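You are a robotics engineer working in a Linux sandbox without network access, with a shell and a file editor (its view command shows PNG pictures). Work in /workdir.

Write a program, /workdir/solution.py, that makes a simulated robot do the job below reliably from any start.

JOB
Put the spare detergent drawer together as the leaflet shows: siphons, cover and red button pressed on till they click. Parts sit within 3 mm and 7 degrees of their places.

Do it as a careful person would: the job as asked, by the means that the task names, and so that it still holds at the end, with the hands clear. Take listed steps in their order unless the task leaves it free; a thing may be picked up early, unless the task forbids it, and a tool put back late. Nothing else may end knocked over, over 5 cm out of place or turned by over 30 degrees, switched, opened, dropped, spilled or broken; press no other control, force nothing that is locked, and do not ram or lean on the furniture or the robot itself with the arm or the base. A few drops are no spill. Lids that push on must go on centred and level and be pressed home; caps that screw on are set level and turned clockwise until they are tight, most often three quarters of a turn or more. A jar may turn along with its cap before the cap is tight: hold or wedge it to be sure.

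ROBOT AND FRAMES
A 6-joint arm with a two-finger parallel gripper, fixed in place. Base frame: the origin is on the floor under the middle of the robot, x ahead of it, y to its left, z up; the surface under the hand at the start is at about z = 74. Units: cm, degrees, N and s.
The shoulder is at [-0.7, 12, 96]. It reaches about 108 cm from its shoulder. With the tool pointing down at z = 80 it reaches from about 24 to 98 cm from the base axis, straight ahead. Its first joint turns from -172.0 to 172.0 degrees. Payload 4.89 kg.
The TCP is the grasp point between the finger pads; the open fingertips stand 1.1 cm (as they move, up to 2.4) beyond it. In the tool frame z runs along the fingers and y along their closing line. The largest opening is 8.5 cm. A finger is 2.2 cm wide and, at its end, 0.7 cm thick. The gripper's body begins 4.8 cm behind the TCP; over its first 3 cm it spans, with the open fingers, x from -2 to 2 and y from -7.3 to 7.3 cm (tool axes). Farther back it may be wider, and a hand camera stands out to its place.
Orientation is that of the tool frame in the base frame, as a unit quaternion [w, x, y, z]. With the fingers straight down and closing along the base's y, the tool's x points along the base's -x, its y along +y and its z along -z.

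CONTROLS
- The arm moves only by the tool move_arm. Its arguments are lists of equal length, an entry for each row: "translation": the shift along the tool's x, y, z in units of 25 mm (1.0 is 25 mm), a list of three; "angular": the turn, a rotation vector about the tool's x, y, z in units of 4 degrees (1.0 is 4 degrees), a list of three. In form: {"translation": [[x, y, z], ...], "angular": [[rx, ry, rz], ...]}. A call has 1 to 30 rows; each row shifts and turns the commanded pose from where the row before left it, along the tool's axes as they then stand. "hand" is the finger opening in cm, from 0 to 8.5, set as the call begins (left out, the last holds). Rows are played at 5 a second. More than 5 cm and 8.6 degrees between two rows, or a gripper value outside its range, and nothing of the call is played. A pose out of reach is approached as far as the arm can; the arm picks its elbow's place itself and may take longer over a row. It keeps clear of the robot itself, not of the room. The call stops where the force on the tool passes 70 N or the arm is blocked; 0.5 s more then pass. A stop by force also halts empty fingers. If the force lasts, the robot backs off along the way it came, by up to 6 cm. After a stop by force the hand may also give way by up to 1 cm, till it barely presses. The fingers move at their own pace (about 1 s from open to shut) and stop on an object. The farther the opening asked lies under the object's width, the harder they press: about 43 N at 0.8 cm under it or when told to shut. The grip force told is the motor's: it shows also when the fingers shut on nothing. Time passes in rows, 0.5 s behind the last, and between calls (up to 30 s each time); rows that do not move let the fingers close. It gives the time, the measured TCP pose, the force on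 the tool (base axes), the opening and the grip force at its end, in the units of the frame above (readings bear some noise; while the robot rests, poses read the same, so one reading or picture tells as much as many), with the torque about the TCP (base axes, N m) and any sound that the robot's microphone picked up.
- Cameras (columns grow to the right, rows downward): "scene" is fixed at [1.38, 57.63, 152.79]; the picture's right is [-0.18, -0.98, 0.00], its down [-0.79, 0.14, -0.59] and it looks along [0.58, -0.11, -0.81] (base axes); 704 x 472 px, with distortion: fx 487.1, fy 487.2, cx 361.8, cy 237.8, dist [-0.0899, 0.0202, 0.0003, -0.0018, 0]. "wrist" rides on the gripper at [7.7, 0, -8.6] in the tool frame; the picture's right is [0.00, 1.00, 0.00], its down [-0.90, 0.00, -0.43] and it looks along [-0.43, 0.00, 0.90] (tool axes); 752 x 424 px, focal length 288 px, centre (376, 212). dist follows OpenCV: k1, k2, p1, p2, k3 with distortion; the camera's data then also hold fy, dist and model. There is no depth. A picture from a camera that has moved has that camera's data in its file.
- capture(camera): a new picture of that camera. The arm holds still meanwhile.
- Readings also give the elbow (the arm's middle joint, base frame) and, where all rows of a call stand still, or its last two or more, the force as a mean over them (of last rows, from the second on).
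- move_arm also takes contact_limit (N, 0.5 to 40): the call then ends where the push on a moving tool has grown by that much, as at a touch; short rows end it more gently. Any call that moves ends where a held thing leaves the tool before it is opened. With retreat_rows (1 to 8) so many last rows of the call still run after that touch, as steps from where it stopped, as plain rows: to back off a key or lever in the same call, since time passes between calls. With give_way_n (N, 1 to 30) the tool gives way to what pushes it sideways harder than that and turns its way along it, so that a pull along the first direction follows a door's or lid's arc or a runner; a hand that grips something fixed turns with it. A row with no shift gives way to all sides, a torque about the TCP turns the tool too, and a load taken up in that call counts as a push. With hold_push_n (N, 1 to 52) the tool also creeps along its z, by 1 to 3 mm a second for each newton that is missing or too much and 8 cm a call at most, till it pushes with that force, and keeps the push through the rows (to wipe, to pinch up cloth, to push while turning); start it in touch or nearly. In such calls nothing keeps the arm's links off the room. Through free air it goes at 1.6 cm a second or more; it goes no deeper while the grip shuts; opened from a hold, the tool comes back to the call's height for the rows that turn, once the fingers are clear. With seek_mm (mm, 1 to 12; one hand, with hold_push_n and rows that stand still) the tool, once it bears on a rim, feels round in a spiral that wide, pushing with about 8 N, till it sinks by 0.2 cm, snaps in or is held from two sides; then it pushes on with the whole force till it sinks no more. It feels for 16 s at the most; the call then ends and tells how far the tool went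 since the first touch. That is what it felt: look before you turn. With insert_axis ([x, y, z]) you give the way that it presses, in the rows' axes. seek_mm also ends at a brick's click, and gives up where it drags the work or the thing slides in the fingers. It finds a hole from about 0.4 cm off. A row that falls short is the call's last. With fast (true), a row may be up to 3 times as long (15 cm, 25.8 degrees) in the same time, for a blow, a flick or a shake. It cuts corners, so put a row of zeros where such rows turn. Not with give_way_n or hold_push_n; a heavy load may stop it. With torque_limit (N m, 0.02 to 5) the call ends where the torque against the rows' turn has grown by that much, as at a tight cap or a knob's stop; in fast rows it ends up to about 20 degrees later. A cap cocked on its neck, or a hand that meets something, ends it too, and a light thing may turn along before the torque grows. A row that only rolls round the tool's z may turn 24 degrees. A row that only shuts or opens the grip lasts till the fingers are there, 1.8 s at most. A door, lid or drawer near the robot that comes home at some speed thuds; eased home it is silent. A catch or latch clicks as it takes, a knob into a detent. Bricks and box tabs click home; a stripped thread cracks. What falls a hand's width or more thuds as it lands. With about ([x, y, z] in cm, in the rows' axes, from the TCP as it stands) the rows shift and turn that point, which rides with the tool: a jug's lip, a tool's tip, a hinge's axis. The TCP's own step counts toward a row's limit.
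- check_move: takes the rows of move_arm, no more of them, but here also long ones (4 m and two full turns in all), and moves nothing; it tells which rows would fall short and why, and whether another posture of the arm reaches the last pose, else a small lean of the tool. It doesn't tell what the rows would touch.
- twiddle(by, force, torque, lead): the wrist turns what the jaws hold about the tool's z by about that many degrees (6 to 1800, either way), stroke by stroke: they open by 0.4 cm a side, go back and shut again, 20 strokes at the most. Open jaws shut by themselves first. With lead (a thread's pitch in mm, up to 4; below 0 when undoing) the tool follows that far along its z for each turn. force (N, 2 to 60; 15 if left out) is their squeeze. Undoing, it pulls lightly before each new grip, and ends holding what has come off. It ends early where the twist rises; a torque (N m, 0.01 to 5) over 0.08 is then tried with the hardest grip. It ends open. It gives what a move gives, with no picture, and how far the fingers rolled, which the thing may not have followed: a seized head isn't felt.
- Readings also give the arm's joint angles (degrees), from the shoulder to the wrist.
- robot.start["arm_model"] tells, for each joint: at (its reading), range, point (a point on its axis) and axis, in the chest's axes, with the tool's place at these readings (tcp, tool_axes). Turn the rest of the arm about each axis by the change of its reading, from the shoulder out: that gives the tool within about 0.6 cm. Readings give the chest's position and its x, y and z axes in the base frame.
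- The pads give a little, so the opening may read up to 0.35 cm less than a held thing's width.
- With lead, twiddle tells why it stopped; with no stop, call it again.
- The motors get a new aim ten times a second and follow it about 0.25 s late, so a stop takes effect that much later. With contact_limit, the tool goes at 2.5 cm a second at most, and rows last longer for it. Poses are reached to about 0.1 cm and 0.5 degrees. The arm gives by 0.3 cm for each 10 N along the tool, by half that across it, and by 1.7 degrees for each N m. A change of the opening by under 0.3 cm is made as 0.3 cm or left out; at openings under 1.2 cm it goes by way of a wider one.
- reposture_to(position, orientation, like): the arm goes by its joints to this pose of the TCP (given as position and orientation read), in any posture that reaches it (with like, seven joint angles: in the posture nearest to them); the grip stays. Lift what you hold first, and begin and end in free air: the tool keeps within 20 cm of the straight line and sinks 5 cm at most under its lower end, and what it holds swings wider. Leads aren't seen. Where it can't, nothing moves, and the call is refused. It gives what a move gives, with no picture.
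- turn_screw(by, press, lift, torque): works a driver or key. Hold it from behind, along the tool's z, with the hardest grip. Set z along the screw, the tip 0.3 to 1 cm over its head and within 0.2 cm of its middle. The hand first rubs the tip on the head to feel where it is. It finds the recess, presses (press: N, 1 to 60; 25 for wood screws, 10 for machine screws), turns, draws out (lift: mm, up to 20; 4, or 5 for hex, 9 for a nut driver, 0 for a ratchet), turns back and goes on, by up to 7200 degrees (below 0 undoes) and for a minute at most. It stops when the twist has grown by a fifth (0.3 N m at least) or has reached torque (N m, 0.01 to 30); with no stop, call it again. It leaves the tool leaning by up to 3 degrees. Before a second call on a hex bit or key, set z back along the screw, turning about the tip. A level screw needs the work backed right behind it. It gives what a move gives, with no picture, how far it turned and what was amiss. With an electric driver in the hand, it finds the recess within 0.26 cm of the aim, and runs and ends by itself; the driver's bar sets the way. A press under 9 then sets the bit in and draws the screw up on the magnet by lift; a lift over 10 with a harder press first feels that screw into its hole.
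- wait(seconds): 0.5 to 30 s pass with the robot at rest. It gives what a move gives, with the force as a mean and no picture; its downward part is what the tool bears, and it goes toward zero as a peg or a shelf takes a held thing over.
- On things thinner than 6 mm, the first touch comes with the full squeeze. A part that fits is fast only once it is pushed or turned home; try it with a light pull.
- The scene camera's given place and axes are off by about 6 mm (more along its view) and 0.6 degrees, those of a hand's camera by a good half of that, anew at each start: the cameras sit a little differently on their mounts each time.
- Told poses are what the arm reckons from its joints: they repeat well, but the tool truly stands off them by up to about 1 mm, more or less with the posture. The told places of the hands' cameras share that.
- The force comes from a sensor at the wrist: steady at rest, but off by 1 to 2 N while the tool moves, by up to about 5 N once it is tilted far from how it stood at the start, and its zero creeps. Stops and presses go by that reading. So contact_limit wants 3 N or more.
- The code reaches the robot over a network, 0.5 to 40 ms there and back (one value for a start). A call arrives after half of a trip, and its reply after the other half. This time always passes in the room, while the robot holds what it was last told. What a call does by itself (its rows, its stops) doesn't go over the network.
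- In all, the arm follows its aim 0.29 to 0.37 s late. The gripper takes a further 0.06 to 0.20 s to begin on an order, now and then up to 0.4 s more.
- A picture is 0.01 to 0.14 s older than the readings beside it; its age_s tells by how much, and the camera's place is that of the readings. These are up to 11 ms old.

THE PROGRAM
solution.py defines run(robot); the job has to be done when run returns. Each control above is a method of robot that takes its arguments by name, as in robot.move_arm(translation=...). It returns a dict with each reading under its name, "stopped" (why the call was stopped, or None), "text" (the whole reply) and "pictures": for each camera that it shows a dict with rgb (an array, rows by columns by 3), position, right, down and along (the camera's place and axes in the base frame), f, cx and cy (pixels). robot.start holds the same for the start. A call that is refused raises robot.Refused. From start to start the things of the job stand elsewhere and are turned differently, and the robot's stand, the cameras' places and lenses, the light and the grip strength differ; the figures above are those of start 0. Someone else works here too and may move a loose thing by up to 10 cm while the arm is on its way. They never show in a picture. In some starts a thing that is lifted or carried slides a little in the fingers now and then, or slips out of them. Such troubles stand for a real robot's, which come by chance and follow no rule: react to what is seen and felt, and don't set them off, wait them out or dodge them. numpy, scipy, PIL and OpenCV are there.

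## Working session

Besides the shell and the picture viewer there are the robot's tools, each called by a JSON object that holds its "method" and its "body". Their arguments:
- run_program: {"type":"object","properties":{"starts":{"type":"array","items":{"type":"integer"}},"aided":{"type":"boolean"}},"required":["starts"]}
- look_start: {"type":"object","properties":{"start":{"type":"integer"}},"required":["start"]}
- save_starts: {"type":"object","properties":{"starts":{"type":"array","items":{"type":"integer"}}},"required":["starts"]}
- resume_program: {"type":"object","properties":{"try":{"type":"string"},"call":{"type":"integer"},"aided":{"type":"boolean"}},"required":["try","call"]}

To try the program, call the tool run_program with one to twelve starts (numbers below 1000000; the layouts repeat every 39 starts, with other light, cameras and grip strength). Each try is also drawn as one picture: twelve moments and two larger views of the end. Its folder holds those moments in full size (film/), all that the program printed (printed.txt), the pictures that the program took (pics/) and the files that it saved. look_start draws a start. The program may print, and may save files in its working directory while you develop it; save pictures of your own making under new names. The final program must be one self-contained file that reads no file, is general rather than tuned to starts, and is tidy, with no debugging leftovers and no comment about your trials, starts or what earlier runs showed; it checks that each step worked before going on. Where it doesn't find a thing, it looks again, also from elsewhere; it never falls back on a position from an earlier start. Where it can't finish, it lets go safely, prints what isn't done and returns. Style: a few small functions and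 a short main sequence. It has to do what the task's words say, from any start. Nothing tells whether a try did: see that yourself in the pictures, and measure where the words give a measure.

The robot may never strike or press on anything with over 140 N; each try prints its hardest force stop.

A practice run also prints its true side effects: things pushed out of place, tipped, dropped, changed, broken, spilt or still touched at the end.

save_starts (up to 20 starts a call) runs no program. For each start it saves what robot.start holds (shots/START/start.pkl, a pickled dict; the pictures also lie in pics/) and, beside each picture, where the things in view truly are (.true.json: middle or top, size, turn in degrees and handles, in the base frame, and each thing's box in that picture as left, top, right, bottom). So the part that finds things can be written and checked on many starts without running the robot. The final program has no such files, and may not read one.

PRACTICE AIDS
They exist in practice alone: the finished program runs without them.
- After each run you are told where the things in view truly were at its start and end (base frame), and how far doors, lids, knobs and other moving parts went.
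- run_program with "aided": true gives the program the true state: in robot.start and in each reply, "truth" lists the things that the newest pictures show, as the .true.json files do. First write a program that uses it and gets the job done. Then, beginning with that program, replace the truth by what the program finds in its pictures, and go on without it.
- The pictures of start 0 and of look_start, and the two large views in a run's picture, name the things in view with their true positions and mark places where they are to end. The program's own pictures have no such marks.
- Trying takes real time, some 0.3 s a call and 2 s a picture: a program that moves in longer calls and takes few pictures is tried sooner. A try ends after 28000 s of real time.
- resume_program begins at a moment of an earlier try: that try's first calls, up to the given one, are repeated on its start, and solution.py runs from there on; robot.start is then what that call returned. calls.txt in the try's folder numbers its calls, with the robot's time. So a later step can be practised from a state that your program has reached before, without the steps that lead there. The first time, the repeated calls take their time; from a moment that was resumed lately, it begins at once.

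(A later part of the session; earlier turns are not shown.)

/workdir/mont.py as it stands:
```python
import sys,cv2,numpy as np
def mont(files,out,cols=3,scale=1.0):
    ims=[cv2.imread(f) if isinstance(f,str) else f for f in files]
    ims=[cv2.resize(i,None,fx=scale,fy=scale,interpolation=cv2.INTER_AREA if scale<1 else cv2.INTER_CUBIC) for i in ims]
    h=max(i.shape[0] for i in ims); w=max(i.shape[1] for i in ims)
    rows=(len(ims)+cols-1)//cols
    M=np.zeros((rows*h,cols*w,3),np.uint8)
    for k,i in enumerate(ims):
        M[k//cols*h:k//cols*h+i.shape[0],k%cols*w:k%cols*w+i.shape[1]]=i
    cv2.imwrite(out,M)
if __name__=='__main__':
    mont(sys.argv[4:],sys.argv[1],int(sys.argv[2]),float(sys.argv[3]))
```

View /workdir/tmp/a.png

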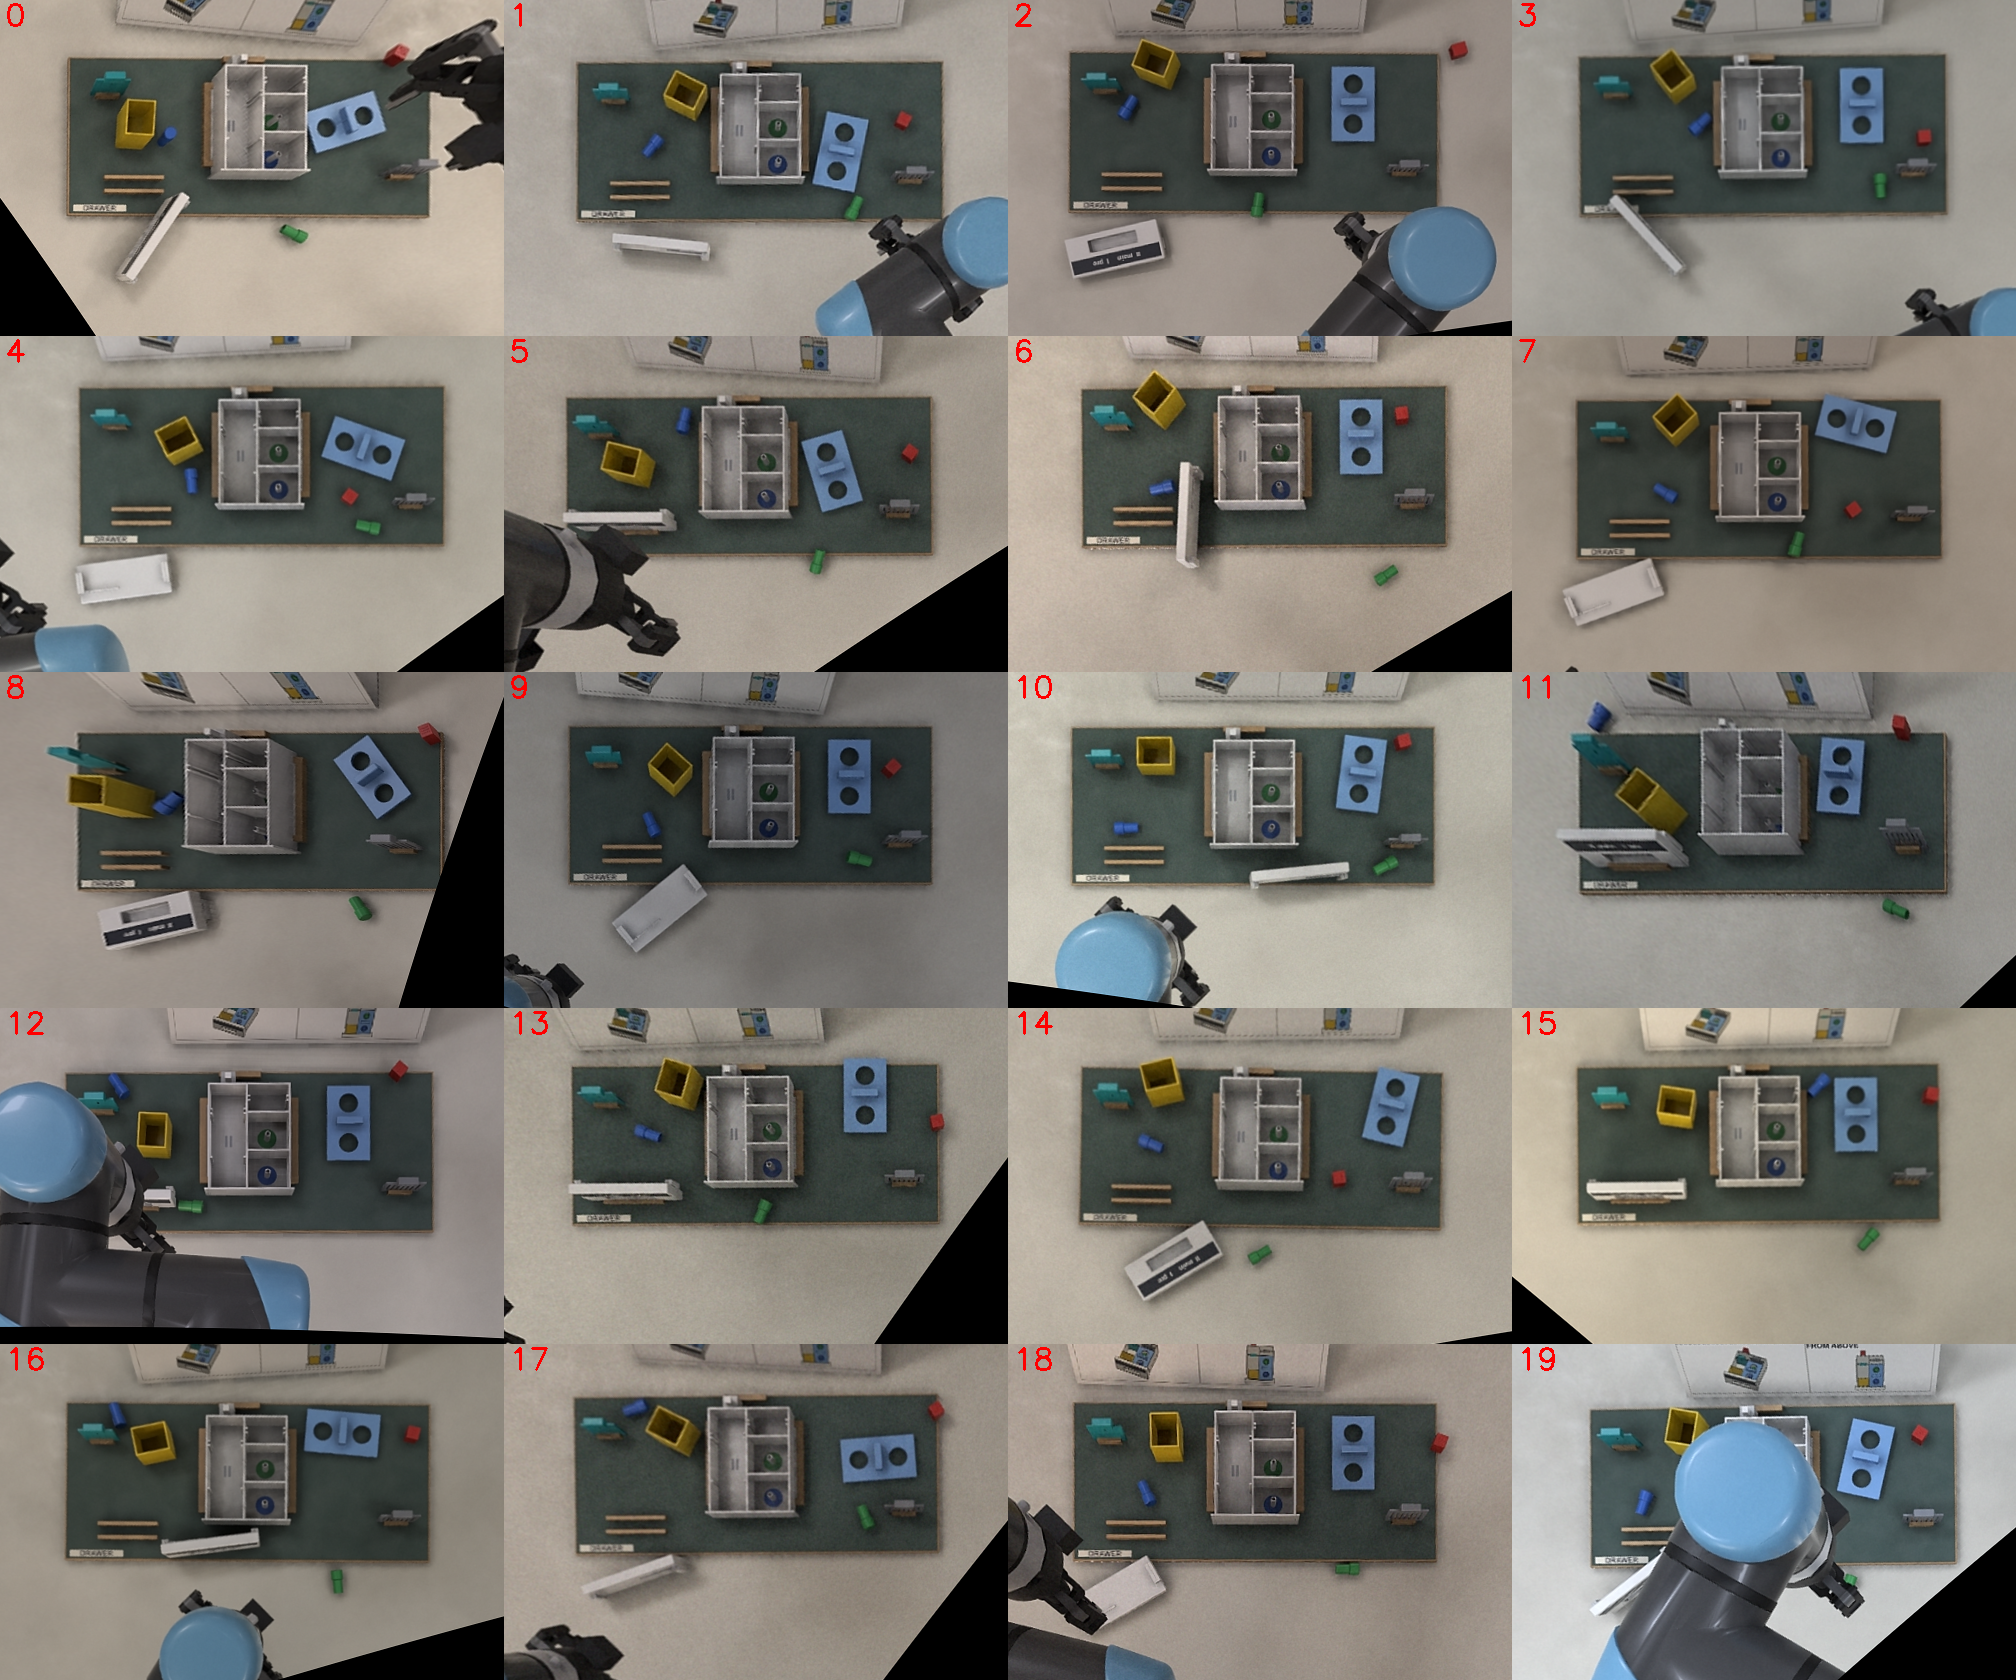

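View /workdir/tmp/b.png

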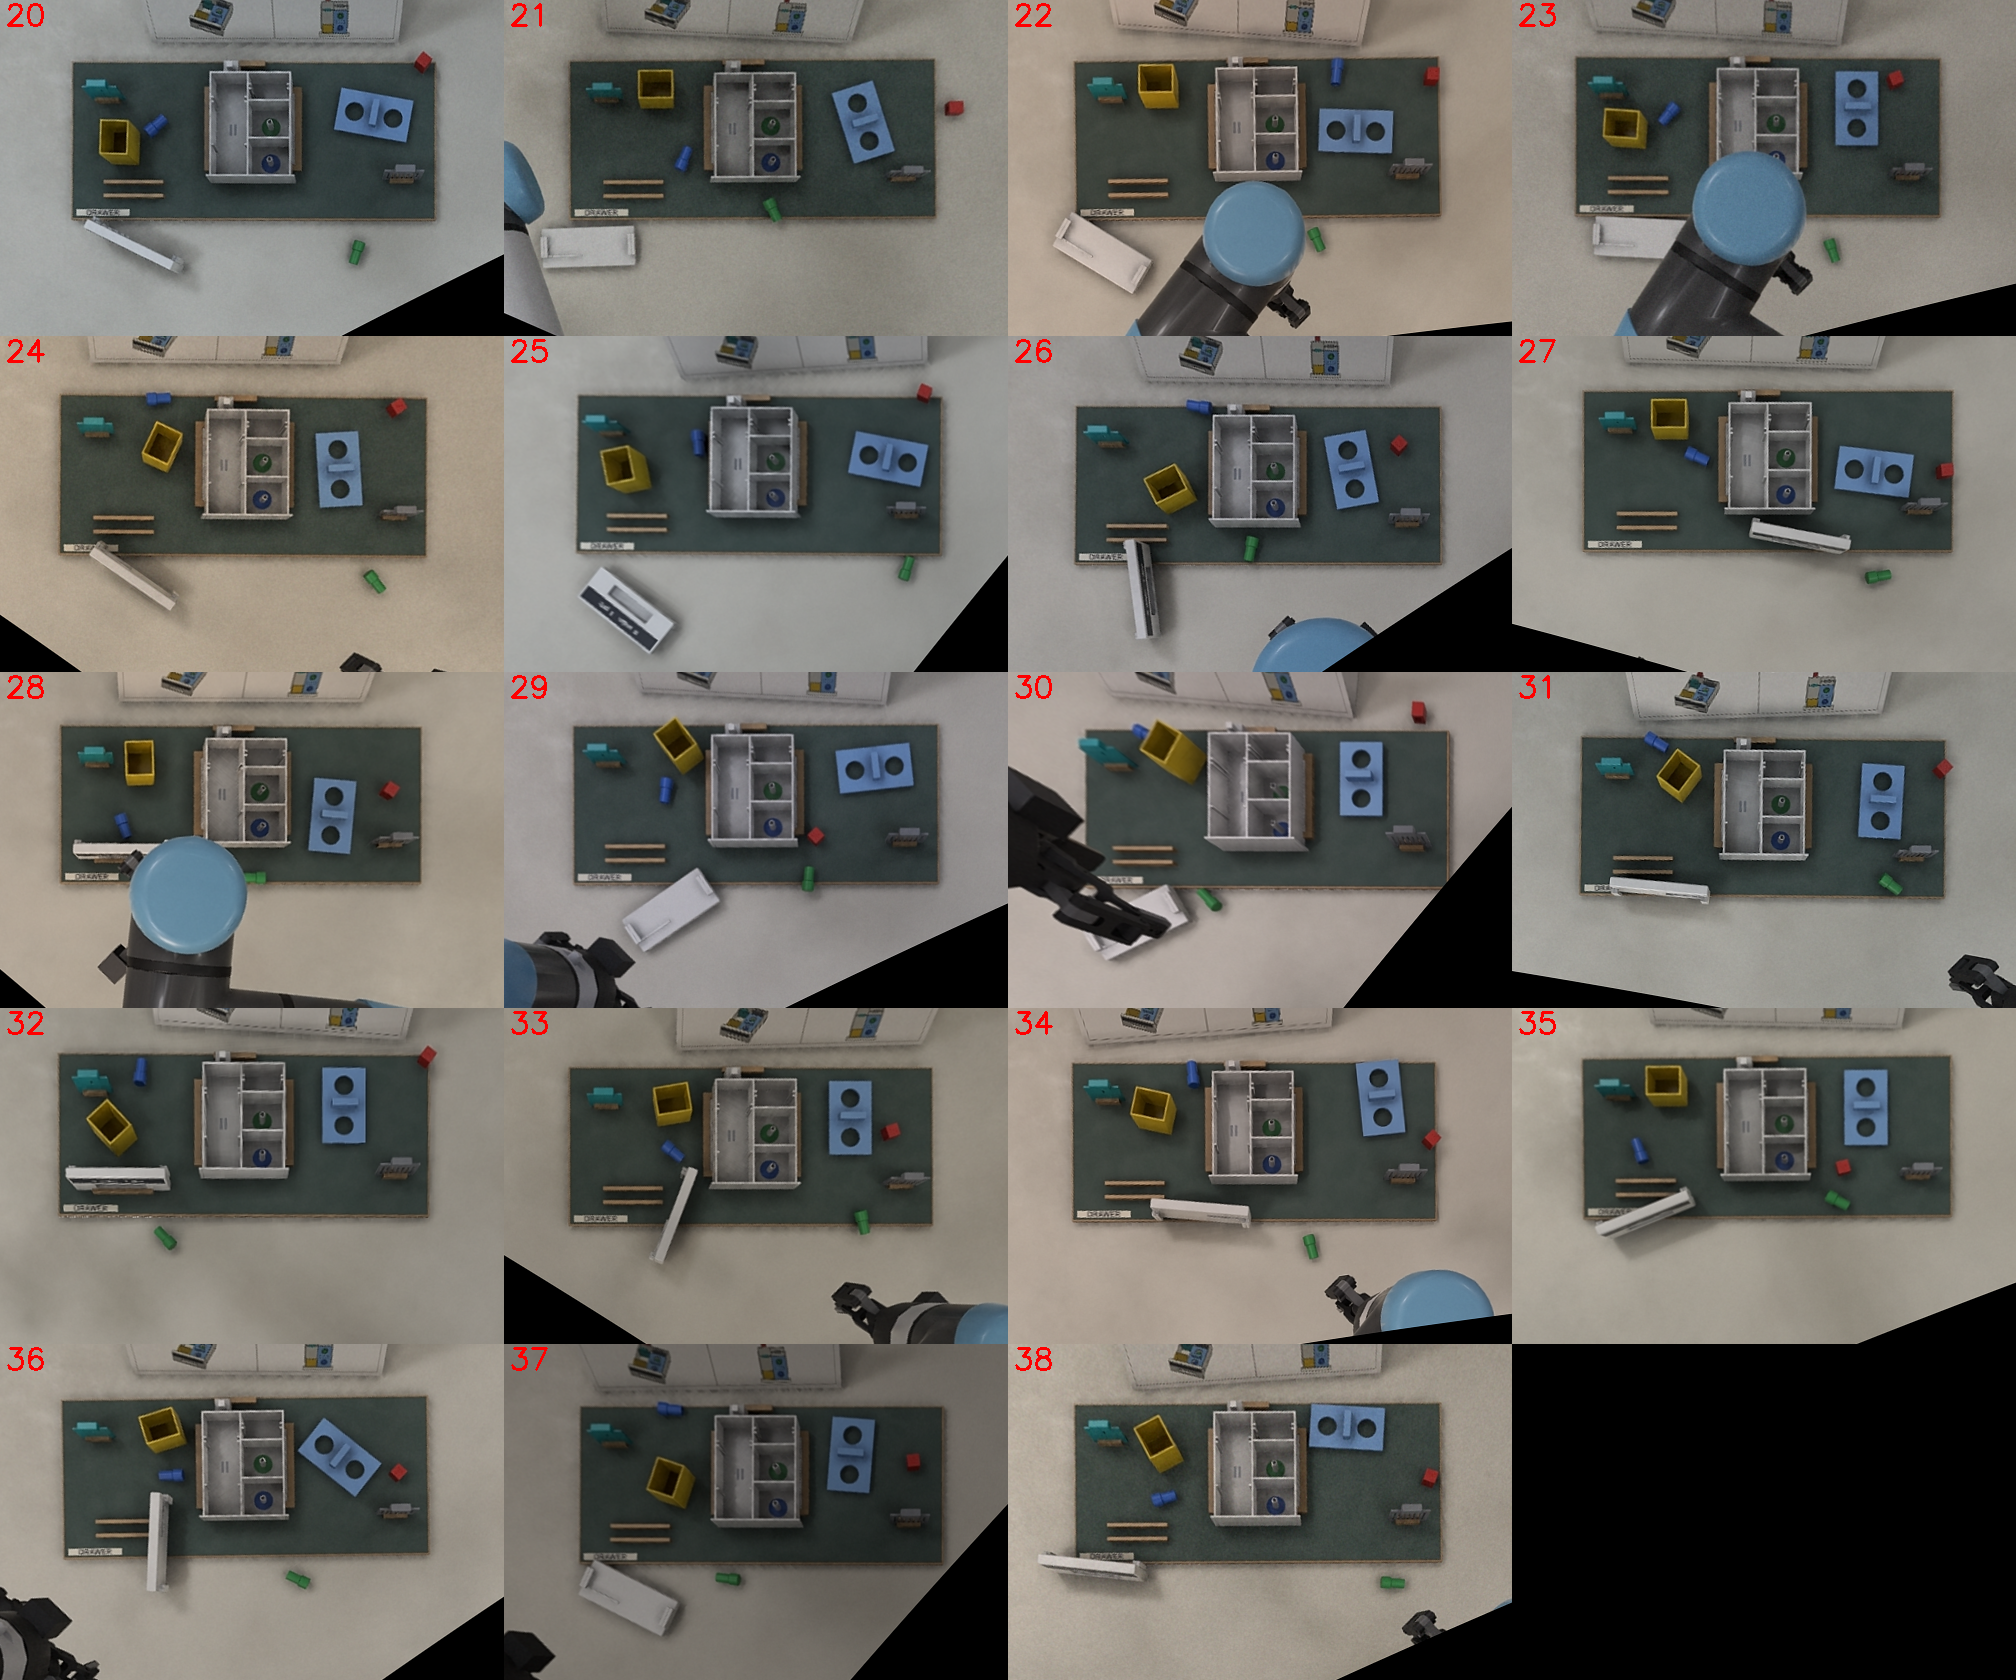

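```bash
cd /workdir; cat > ex.py <<'E'
import numpy as np, cv2, pickle, os, time
from scipy.spatial.transform import Rotation as Rot
def quat(q): return Rot.from_quat([q[1],q[2],q[3],q[0]]).as_matrix()
def unit(v): v=np.asarray(v,float); return v/np.linalg.norm(v)
CAM_T=np.array([7.7,0,-8.6]); 
CAM_R=np.array([[0,1,0],[-0.9026,0,-0.4304],[-0.4304,0,0.9026]]).T
class Arm:
    def __init__(s,robot):
        s.r=robot; s.last=robot.start; s.n=0; s.sync(); s.log=[]
    def sync(s):
        s.p=np.array(s.last['position'],float); s.R=quat(s.last['orientation'])
    def rows(s,p,R,step=4.0,turn=8.0):
        d=np.asarray(p,float)-s.p; w=Rot.from_matrix(s.R.T@R).as_rotvec()
        n=max(1,int(np.ceil(max(np.linalg.norm(d)/step,np.degrees(np.linalg.norm(w))/turn))))
        T=[];A=[]
        for i in range(n):
            Ri=s.R@Rot.from_rotvec(w*i/n).as_matrix()
            T.append((Ri.T@d/n/2.5).tolist()); A.append((np.degrees(w)/n/4).tolist())
        return T,A
    def go(s,p,R=None,step=4.0,turn=8.0,still=0,**kw):
        R=s.R if R is None else R
        T,A=s.rows(p,R,step,turn); T+=[[0,0,0]]*still; A+=[[0,0,0]]*still
        for i in range(0,len(T),30):
            s.last=s.r.move_arm(translation=T[i:i+30],angular=A[i:i+30],**kw)
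            if s.last['stopped']: break
        s.sync()
        print('go',np.round(p,2),'->',s.p,'rot err %.2f'%np.degrees(Rot.from_matrix(s.R.T@R).magnitude()),'F',s.last['ft_force'],'gap',s.last['finger_gap'],s.last['finger_force'],s.last['stopped'] or '')
        return s.last
    def hand(s,g,n=1):
        s.last=s.r.move_arm(translation=[[0,0,0]]*n,angular=[[0,0,0]]*n,hand=g); s.sync()
        print('hand',g,s.last['finger_gap'],s.last['finger_force'],s.last['ft_force'])
    def cap(s,name,cam='wrist'):
        r=s.r.capture(camera=cam); pickle.dump(r,open(name+'.pkl','wb'))
        cv2.imwrite(name+'.png',r['pictures'][cam]['rgb'][...,::-1]); return r
    def view(s,target,along,dist,right,**kw):
        a=unit(along); r=unit(np.asarray(right)-a*(a@right)); C=np.stack([r,np.cross(a,r),a],1)
        R=C@CAM_R.T; R=Rot.from_matrix(R).as_matrix()
        return s.go(np.asarray(target)-a*dist-R@CAM_T,R,still=2,**kw)
U=unit([1,-1,0]);V=unit([1,1,0]);Z=np.array([0,0,1.])
def down(yaw):
    c,s=np.cos(np.radians(yaw)),np.sin(np.radians(yaw))
    return np.array([[-c,-s,0],[-s,c,0],[0,0,-1.]])
E
cat > solution.py <<'E'
import sys,os
sys.path.insert(0,'/workdir')
from ex import *
def run(robot):
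    print(os.getcwd())
    a=Arm(robot)
    L=np.array([73.4,69.2,87.3]); y=np.radians(-50); u=np.array([np.cos(y),np.sin(y),0]); v=np.array([-np.sin(y),np.cos(y),0])
    r=a.go([50,45,108],down(40)); print(r['text'],r.keys(),r['pictures'].keys())
    up=v*np.sin(.5)+Z*np.cos(.5); n=v*np.cos(.5)-Z*np.sin(.5)
    c=L-2*v
    a.view(c,n,30,-u); a.cap('leaf')
    for j,dy in enumerate((7,0,-7)):
        for i,dx in enumerate((-11,11) if j!=1 else (11,-11)):
            a.view(c+dx*u+dy*up,n-0.15*Z*j,18,-u); a.cap(f'leaf{j}{i}')
    a.go([50,45,108],down(45))
    T=np.array([56.5,50.9,78])
    a.view(T,-Z,20,-U); a.cap('tub0')
    for k,(du,dv) in enumerate([(-3,-5),(3,-5),(3,4),(-3,4),(-3,9)]):
        a.view(T+du*U+dv*V,-Z+.1*V,15.5,-U); a.cap(f'tub{k+1}')
E
```

```text
(no output)
```

{"method": "run_program", "body": {"starts": [0], "aided": true}}

```text
start 0: the program ran to its end; ended at 27 s after 28 calls; force stops 0; side effects: none; picture: runs/004_start0/film.png
truly, at the start (base frame, cm): teal liquid gate middle [42.5, 71.5, 78.0], turned -45.0 degrees; grey powder grille middle [68.0, 26.9, 78.0], turned -45.0 degrees; yellow gel insert middle [40.7, 64.1, 78.0], turned -138.0 degrees; drawer front panel middle [29.5, 48.6, 77.9], turned -168.0 degrees; blue siphon middle [43.5, 59.0, 77.0], turned -45.0 degrees; green siphon middle [48.6, 32.1, 74.9], turned 5.0 degrees; pale blue siphon cover middle [67.3, 39.7, 76.3], turned 63.0 degrees; red release button middle [81.0, 41.7, 76.3], turned -73.0 degrees; detergent drawer tub middle [56.5, 50.9, 77.4], turned -45.0 degrees; drawer work board middle [54.8, 49.1, 75.1], turned -45.0 degrees; drawer leaflet middle [73.4, 69.2, 87.3], turned -50.0 degrees
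truly, at the end (base frame, cm): teal liquid gate middle [42.5, 71.5, 78.0], turned -45.0 degrees; grey powder grille middle [68.0, 26.9, 78.0], turned -45.0 degrees; yellow gel insert middle [40.7, 64.1, 78.0], turned -138.0 degrees; drawer front panel middle [29.5, 48.6, 77.9], turned -168.0 degrees; blue siphon middle [43.5, 59.0, 77.0], turned -45.0 degrees; pale blue siphon cover middle [67.3, 39.7, 76.3], turned 63.0 degrees; red release button middle [81.0, 41.7, 76.3], turned -73.0 degrees; drawer leaflet middle [73.4, 69.2, 87.3], turned -50.0 degrees; detergent drawer tub middle [56.5, 50.9, 77.4], turned -45.0 degrees; drawer work board middle [54.8, 49.1, 75.1], turned -45.0 degrees
/workdir/runs/004_start0
go [ 50  45 108] -> [ 49.96  45.02 107.97] rot err 0.29 F [0.4, -0.5, 0.2] gap 8.5 0.1 
t: 1.8
position: [49.96, 45.02, 107.97]
orientation: [0.001, -0.343, 0.939, -0.002]
ft_force: [0.4, -0.5, 0.2]
wrist_torque: [0.07, 0.06, 0.0]
finger_gap: 8.5
finger_force: 0.1
joint angles: [33.4, 17.2, 0.0, 79.3, 96.5, 90.2, -6.7]
elbow: [16.12, 7.49, 136.6]
joints allow a turn about the tool's z of: [180.0, -160.0]
chest position: [0.0, -0.0, 96.02]
chest axes: [[1.0, 0.0, 0.0], [0.0, 1.0, 0.0], [0.0, 0.0, 1.0]] dict_keys(['stopped', 'text', 't', 'position', 'orientation', 'ft_force', 'wrist_torque', 'finger_gap', 'finger_force', 'joint angles', 'elbow', "joints allow a turn about the tool's z of", 'chest position', 'chest axes', 'truth', 'pictures']) dict_keys([])
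go [60.34 58.24 99.22] -> [60.36 58.22 99.21] rot err 0.26 F [-2.3, -2.9, -0.1] gap 8.5 0.1 
go [63.91 75.59 99.61] -> [63.9  75.57 99.63] rot err 0.20 F [-2.8, -2.4, 0.2] gap 8.5 0.0 
go [78.05 58.74 99.61] -> [78.08 58.77 99.7 ] rot err 0.17 F [-3.0, -2.3, -0.3] gap 8.5 0.1 
go [76.08 57.09 93.97] -> [76.08 57.1  93.98] rot err 0.12 F [-2.4, -2.3, 0.2] gap 8.5 0.0 
go [61.94 73.94 93.97] -> [61.91 73.98 93.91] rot err 0.10 F [-1.4, -2.5, 0.3] gap 8.5 0.1 
go [59.91 72.24 88.18] -> [59.94 72.29 88.21] rot err 0.15 F [-2.2, -1.5, -0.3] gap 8.5 0.1 
go [74.06 55.39 88.18] -> [74.06 55.33 88.16] rot err 0.14 F [-1.7, -1.9, 0.0] gap 8.5 0.0 
go [ 50  45 108] -> [ 49.9   44.94 108.  ] rot err 0.32 F [-0.1, -0.1, 0.1] gap 8.5 0.1 
go [58.8  53.2  86.92] -> [58.7  53.26 86.95] rot err 0.29 F [1.2, 1.3, 1.1] gap 8.5 0.1 
go [52.82 51.46 82.72] -> [52.88 51.49 82.72] rot err 0.11 F [1.3, 1.2, 0.8] gap 8.5 0.1 
go [57.06 47.22 82.72] -> [57.04 47.21 82.73] rot err 0.11 F [0.8, 2.0, 0.6] gap 8.5 0.0 
go [63.42 53.58 82.72] -> [63.44 53.64 82.64] rot err 0.11 F [0.9, 1.3, 1.1] gap 8.5 0.0 
go [59.18 57.82 82.72] -> [59.2  57.79 82.76] rot err 0.11 F [1.4, 0.8, 1.1] gap 8.5 0.1 
go [62.72 61.36 82.72] -> [62.22 60.88 82.74] rot err 0.27 F [0.9, 1.8, 0.5] gap 8.5 0.1
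```

```bash
cd /workdir/runs/004_start0; ls . pics film | head -80; cat calls.txt | head; python3 ../../mont.py ../../tmp/a.png 2 1.3 leaf00.png leaf01.png leaf11.png leaf10.png leaf20.png leaf21.png; python3 - <<'E'
import cv2
a=cv2.imread('/workdir/tmp/a.png')
import sys; sys.path.insert(0,'/workdir')
from mont import mont
mont([cv2.imread(f+'.png')[::-1,::-1].copy() for f in 'leaf00 leaf01 leaf11 leaf10 leaf20 leaf21'.split()],'/workdir/tmp/a.png',2,1.3)
mont([cv2.imread(f'tub{i}.png')[::-1,::-1].copy() for i in range(6)],'/workdir/tmp/b.png',2,1.3)
E
```

```text
.:
calls.txt
film
film.png
leaf.pkl
leaf.png
leaf00.pkl
leaf00.png
leaf01.pkl
leaf01.png
leaf10.pkl
leaf10.png
leaf11.pkl
leaf11.png
leaf20.pkl
leaf20.png
leaf21.pkl
leaf21.png
pics
printed.txt
solution.py
tub0.pkl
tub0.png
tub1.pkl
tub1.png
tub2.pkl
tub2.png
tub3.pkl
tub3.png
tub4.pkl
tub4.png
tub5.pkl
tub5.png

film:
00_0s.png
01_0s.png
02_6s.png
03_6s.png
04_12s.png
05_12s.png
06_18s.png
07_18s.png
08_23s.png
09_23s.png
10_27s.png
11_27s.png

pics:
000_scene.json
000_scene.png
000_wrist.json
000_wrist.png
003_wrist.json
003_wrist.png
006_wrist.json
006_wrist.png
008_wrist.json
008_wrist.png
010_wrist.json
010_wrist.png
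013_wrist.json
013_wrist.png
015_wrist.json
015_wrist.png
017_wrist.json
017_wrist.png
021_wrist.json
021_wrist.png
023_wrist.json
023_wrist.png
026_wrist.json
026_wrist.png
028_wrist.json
028_wrist.png
030_wrist.json
030_wrist.png
032_wrist.json
032_wrist.png
1 1.8 s move_arm
2 3.8 s move_arm
3 3.8 s capture
4 5.8 s move_arm
5 5.8 s capture
6 8.1 s move_arm
7 8.1 s capture
8 9.5 s move_arm
9 9.5 s capture
10 11.7 s move_arm
```

View /workdir/tmp/a.png

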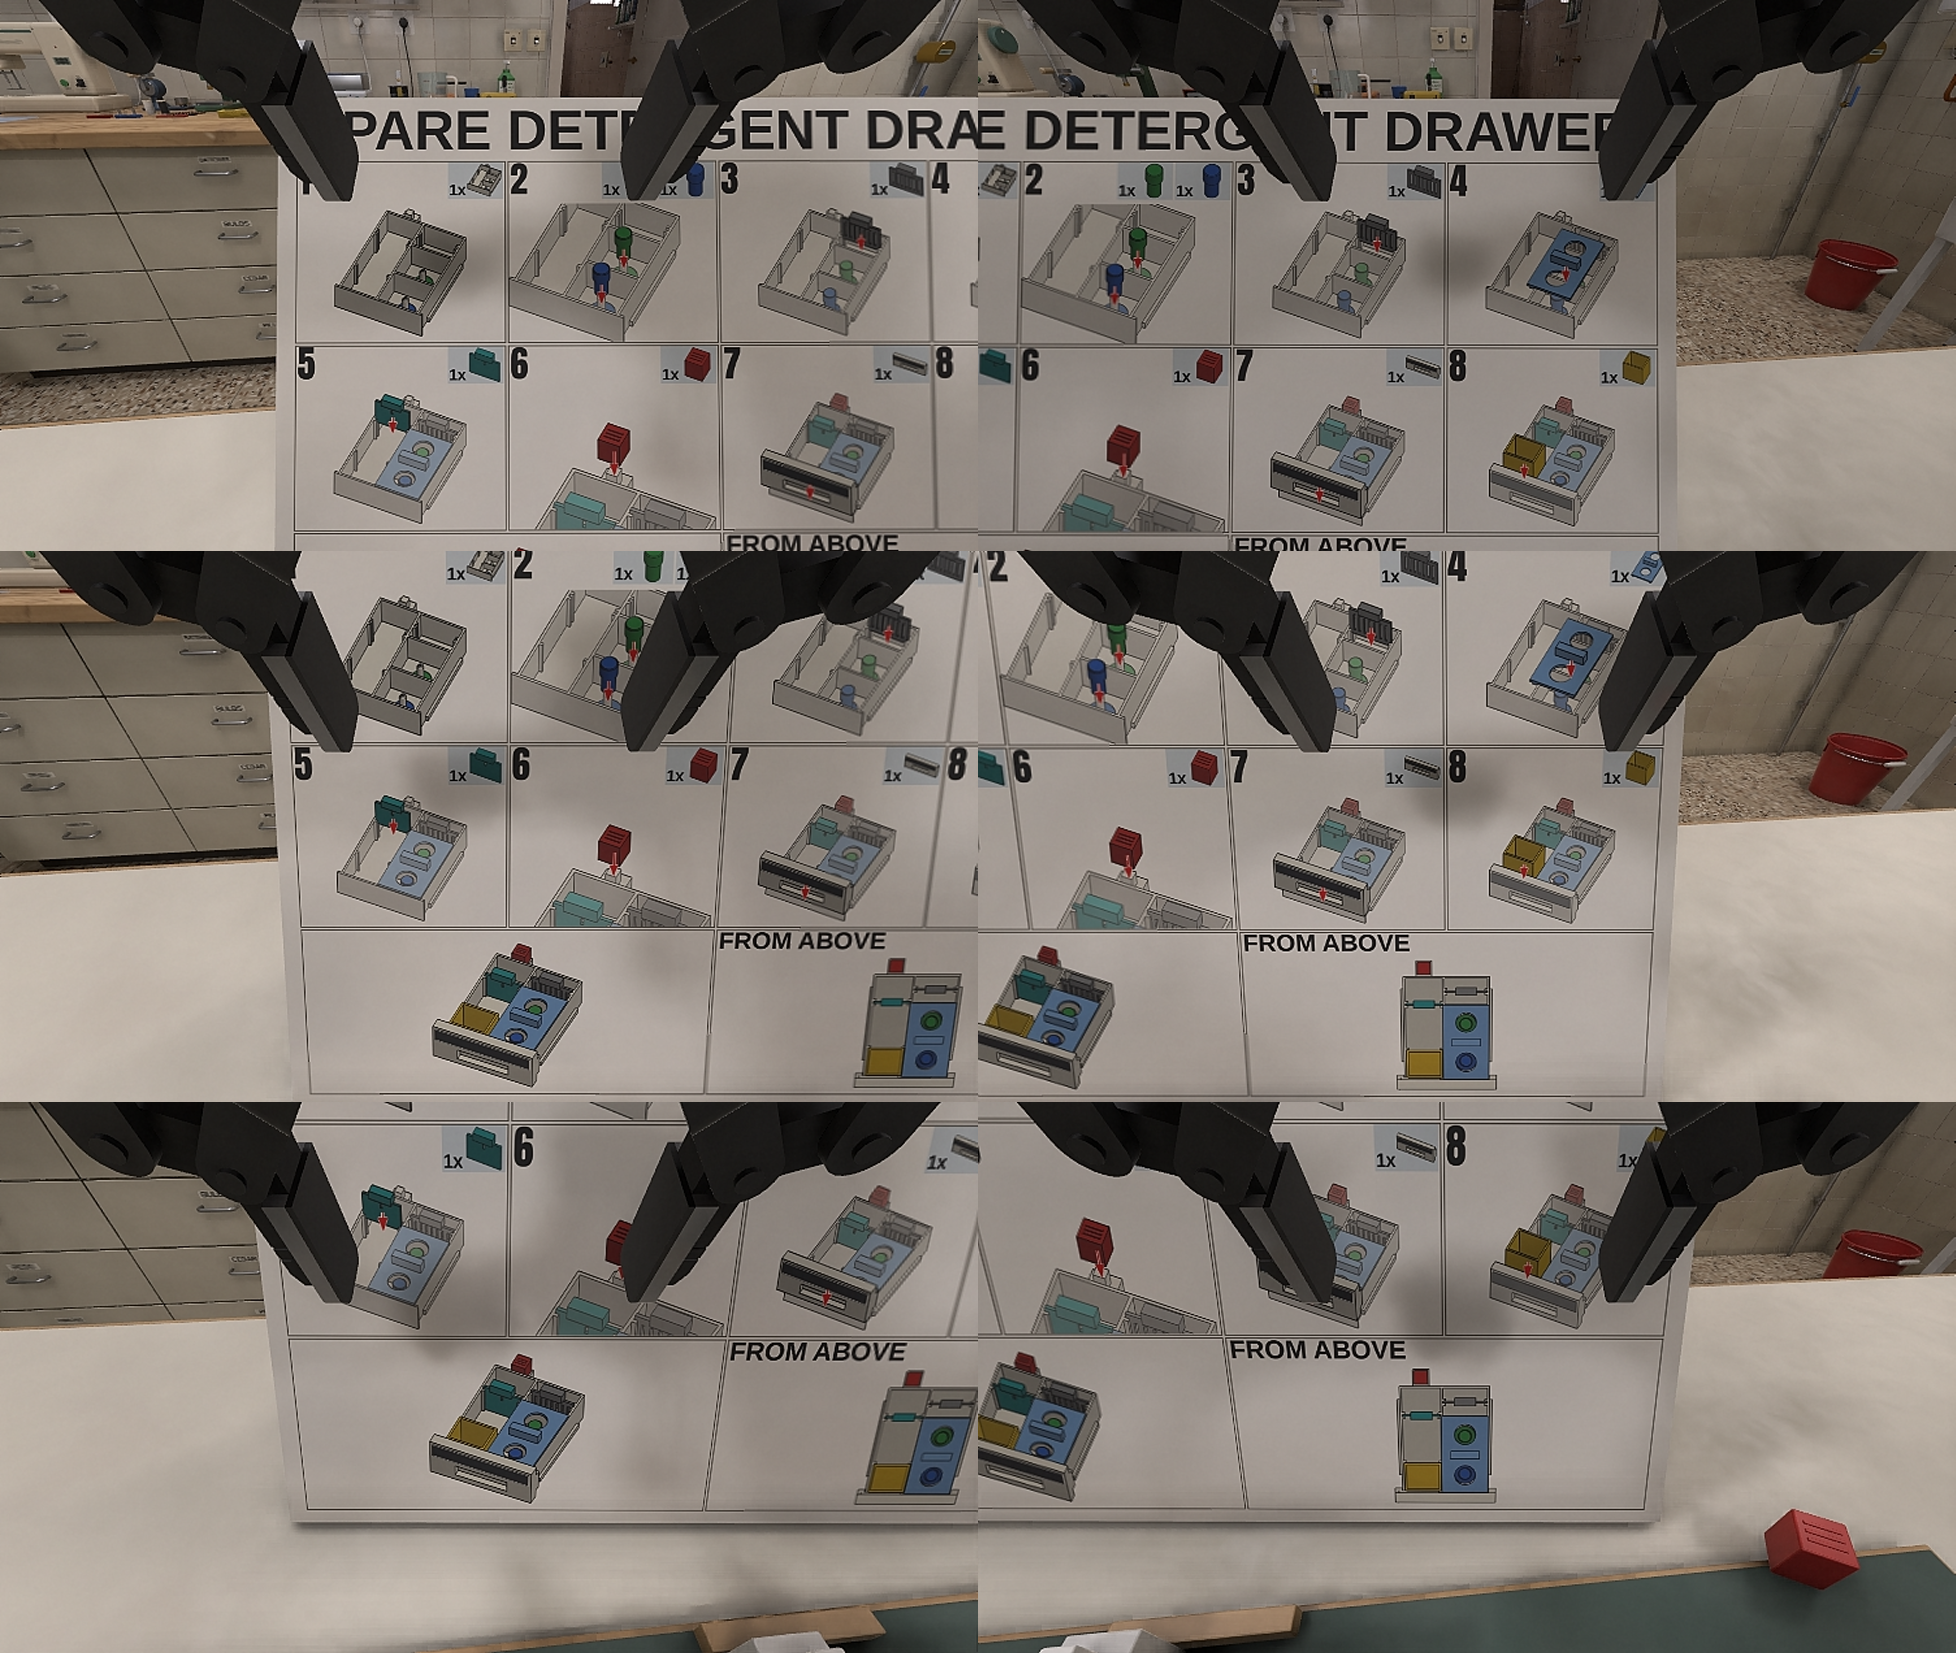

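```bash
cd /workdir/runs/004_start0; python3 - <<'E'
import cv2,sys; sys.path.insert(0,'/workdir')
from mont import mont
R=lambda f:cv2.imread(f+'.png')[::-1,::-1].copy()
a=R('leaf21');b=R('leaf20');c=R('leaf01')
mont([a[195:315,295:415],b[190:310,325:445],c[145:265,385:505],b[65:185,585:705],a[65:185,30:150],c[145:265,30:150]],'/workdir/tmp/c.png',3,4.5)
E
```

```text
(no output)
```

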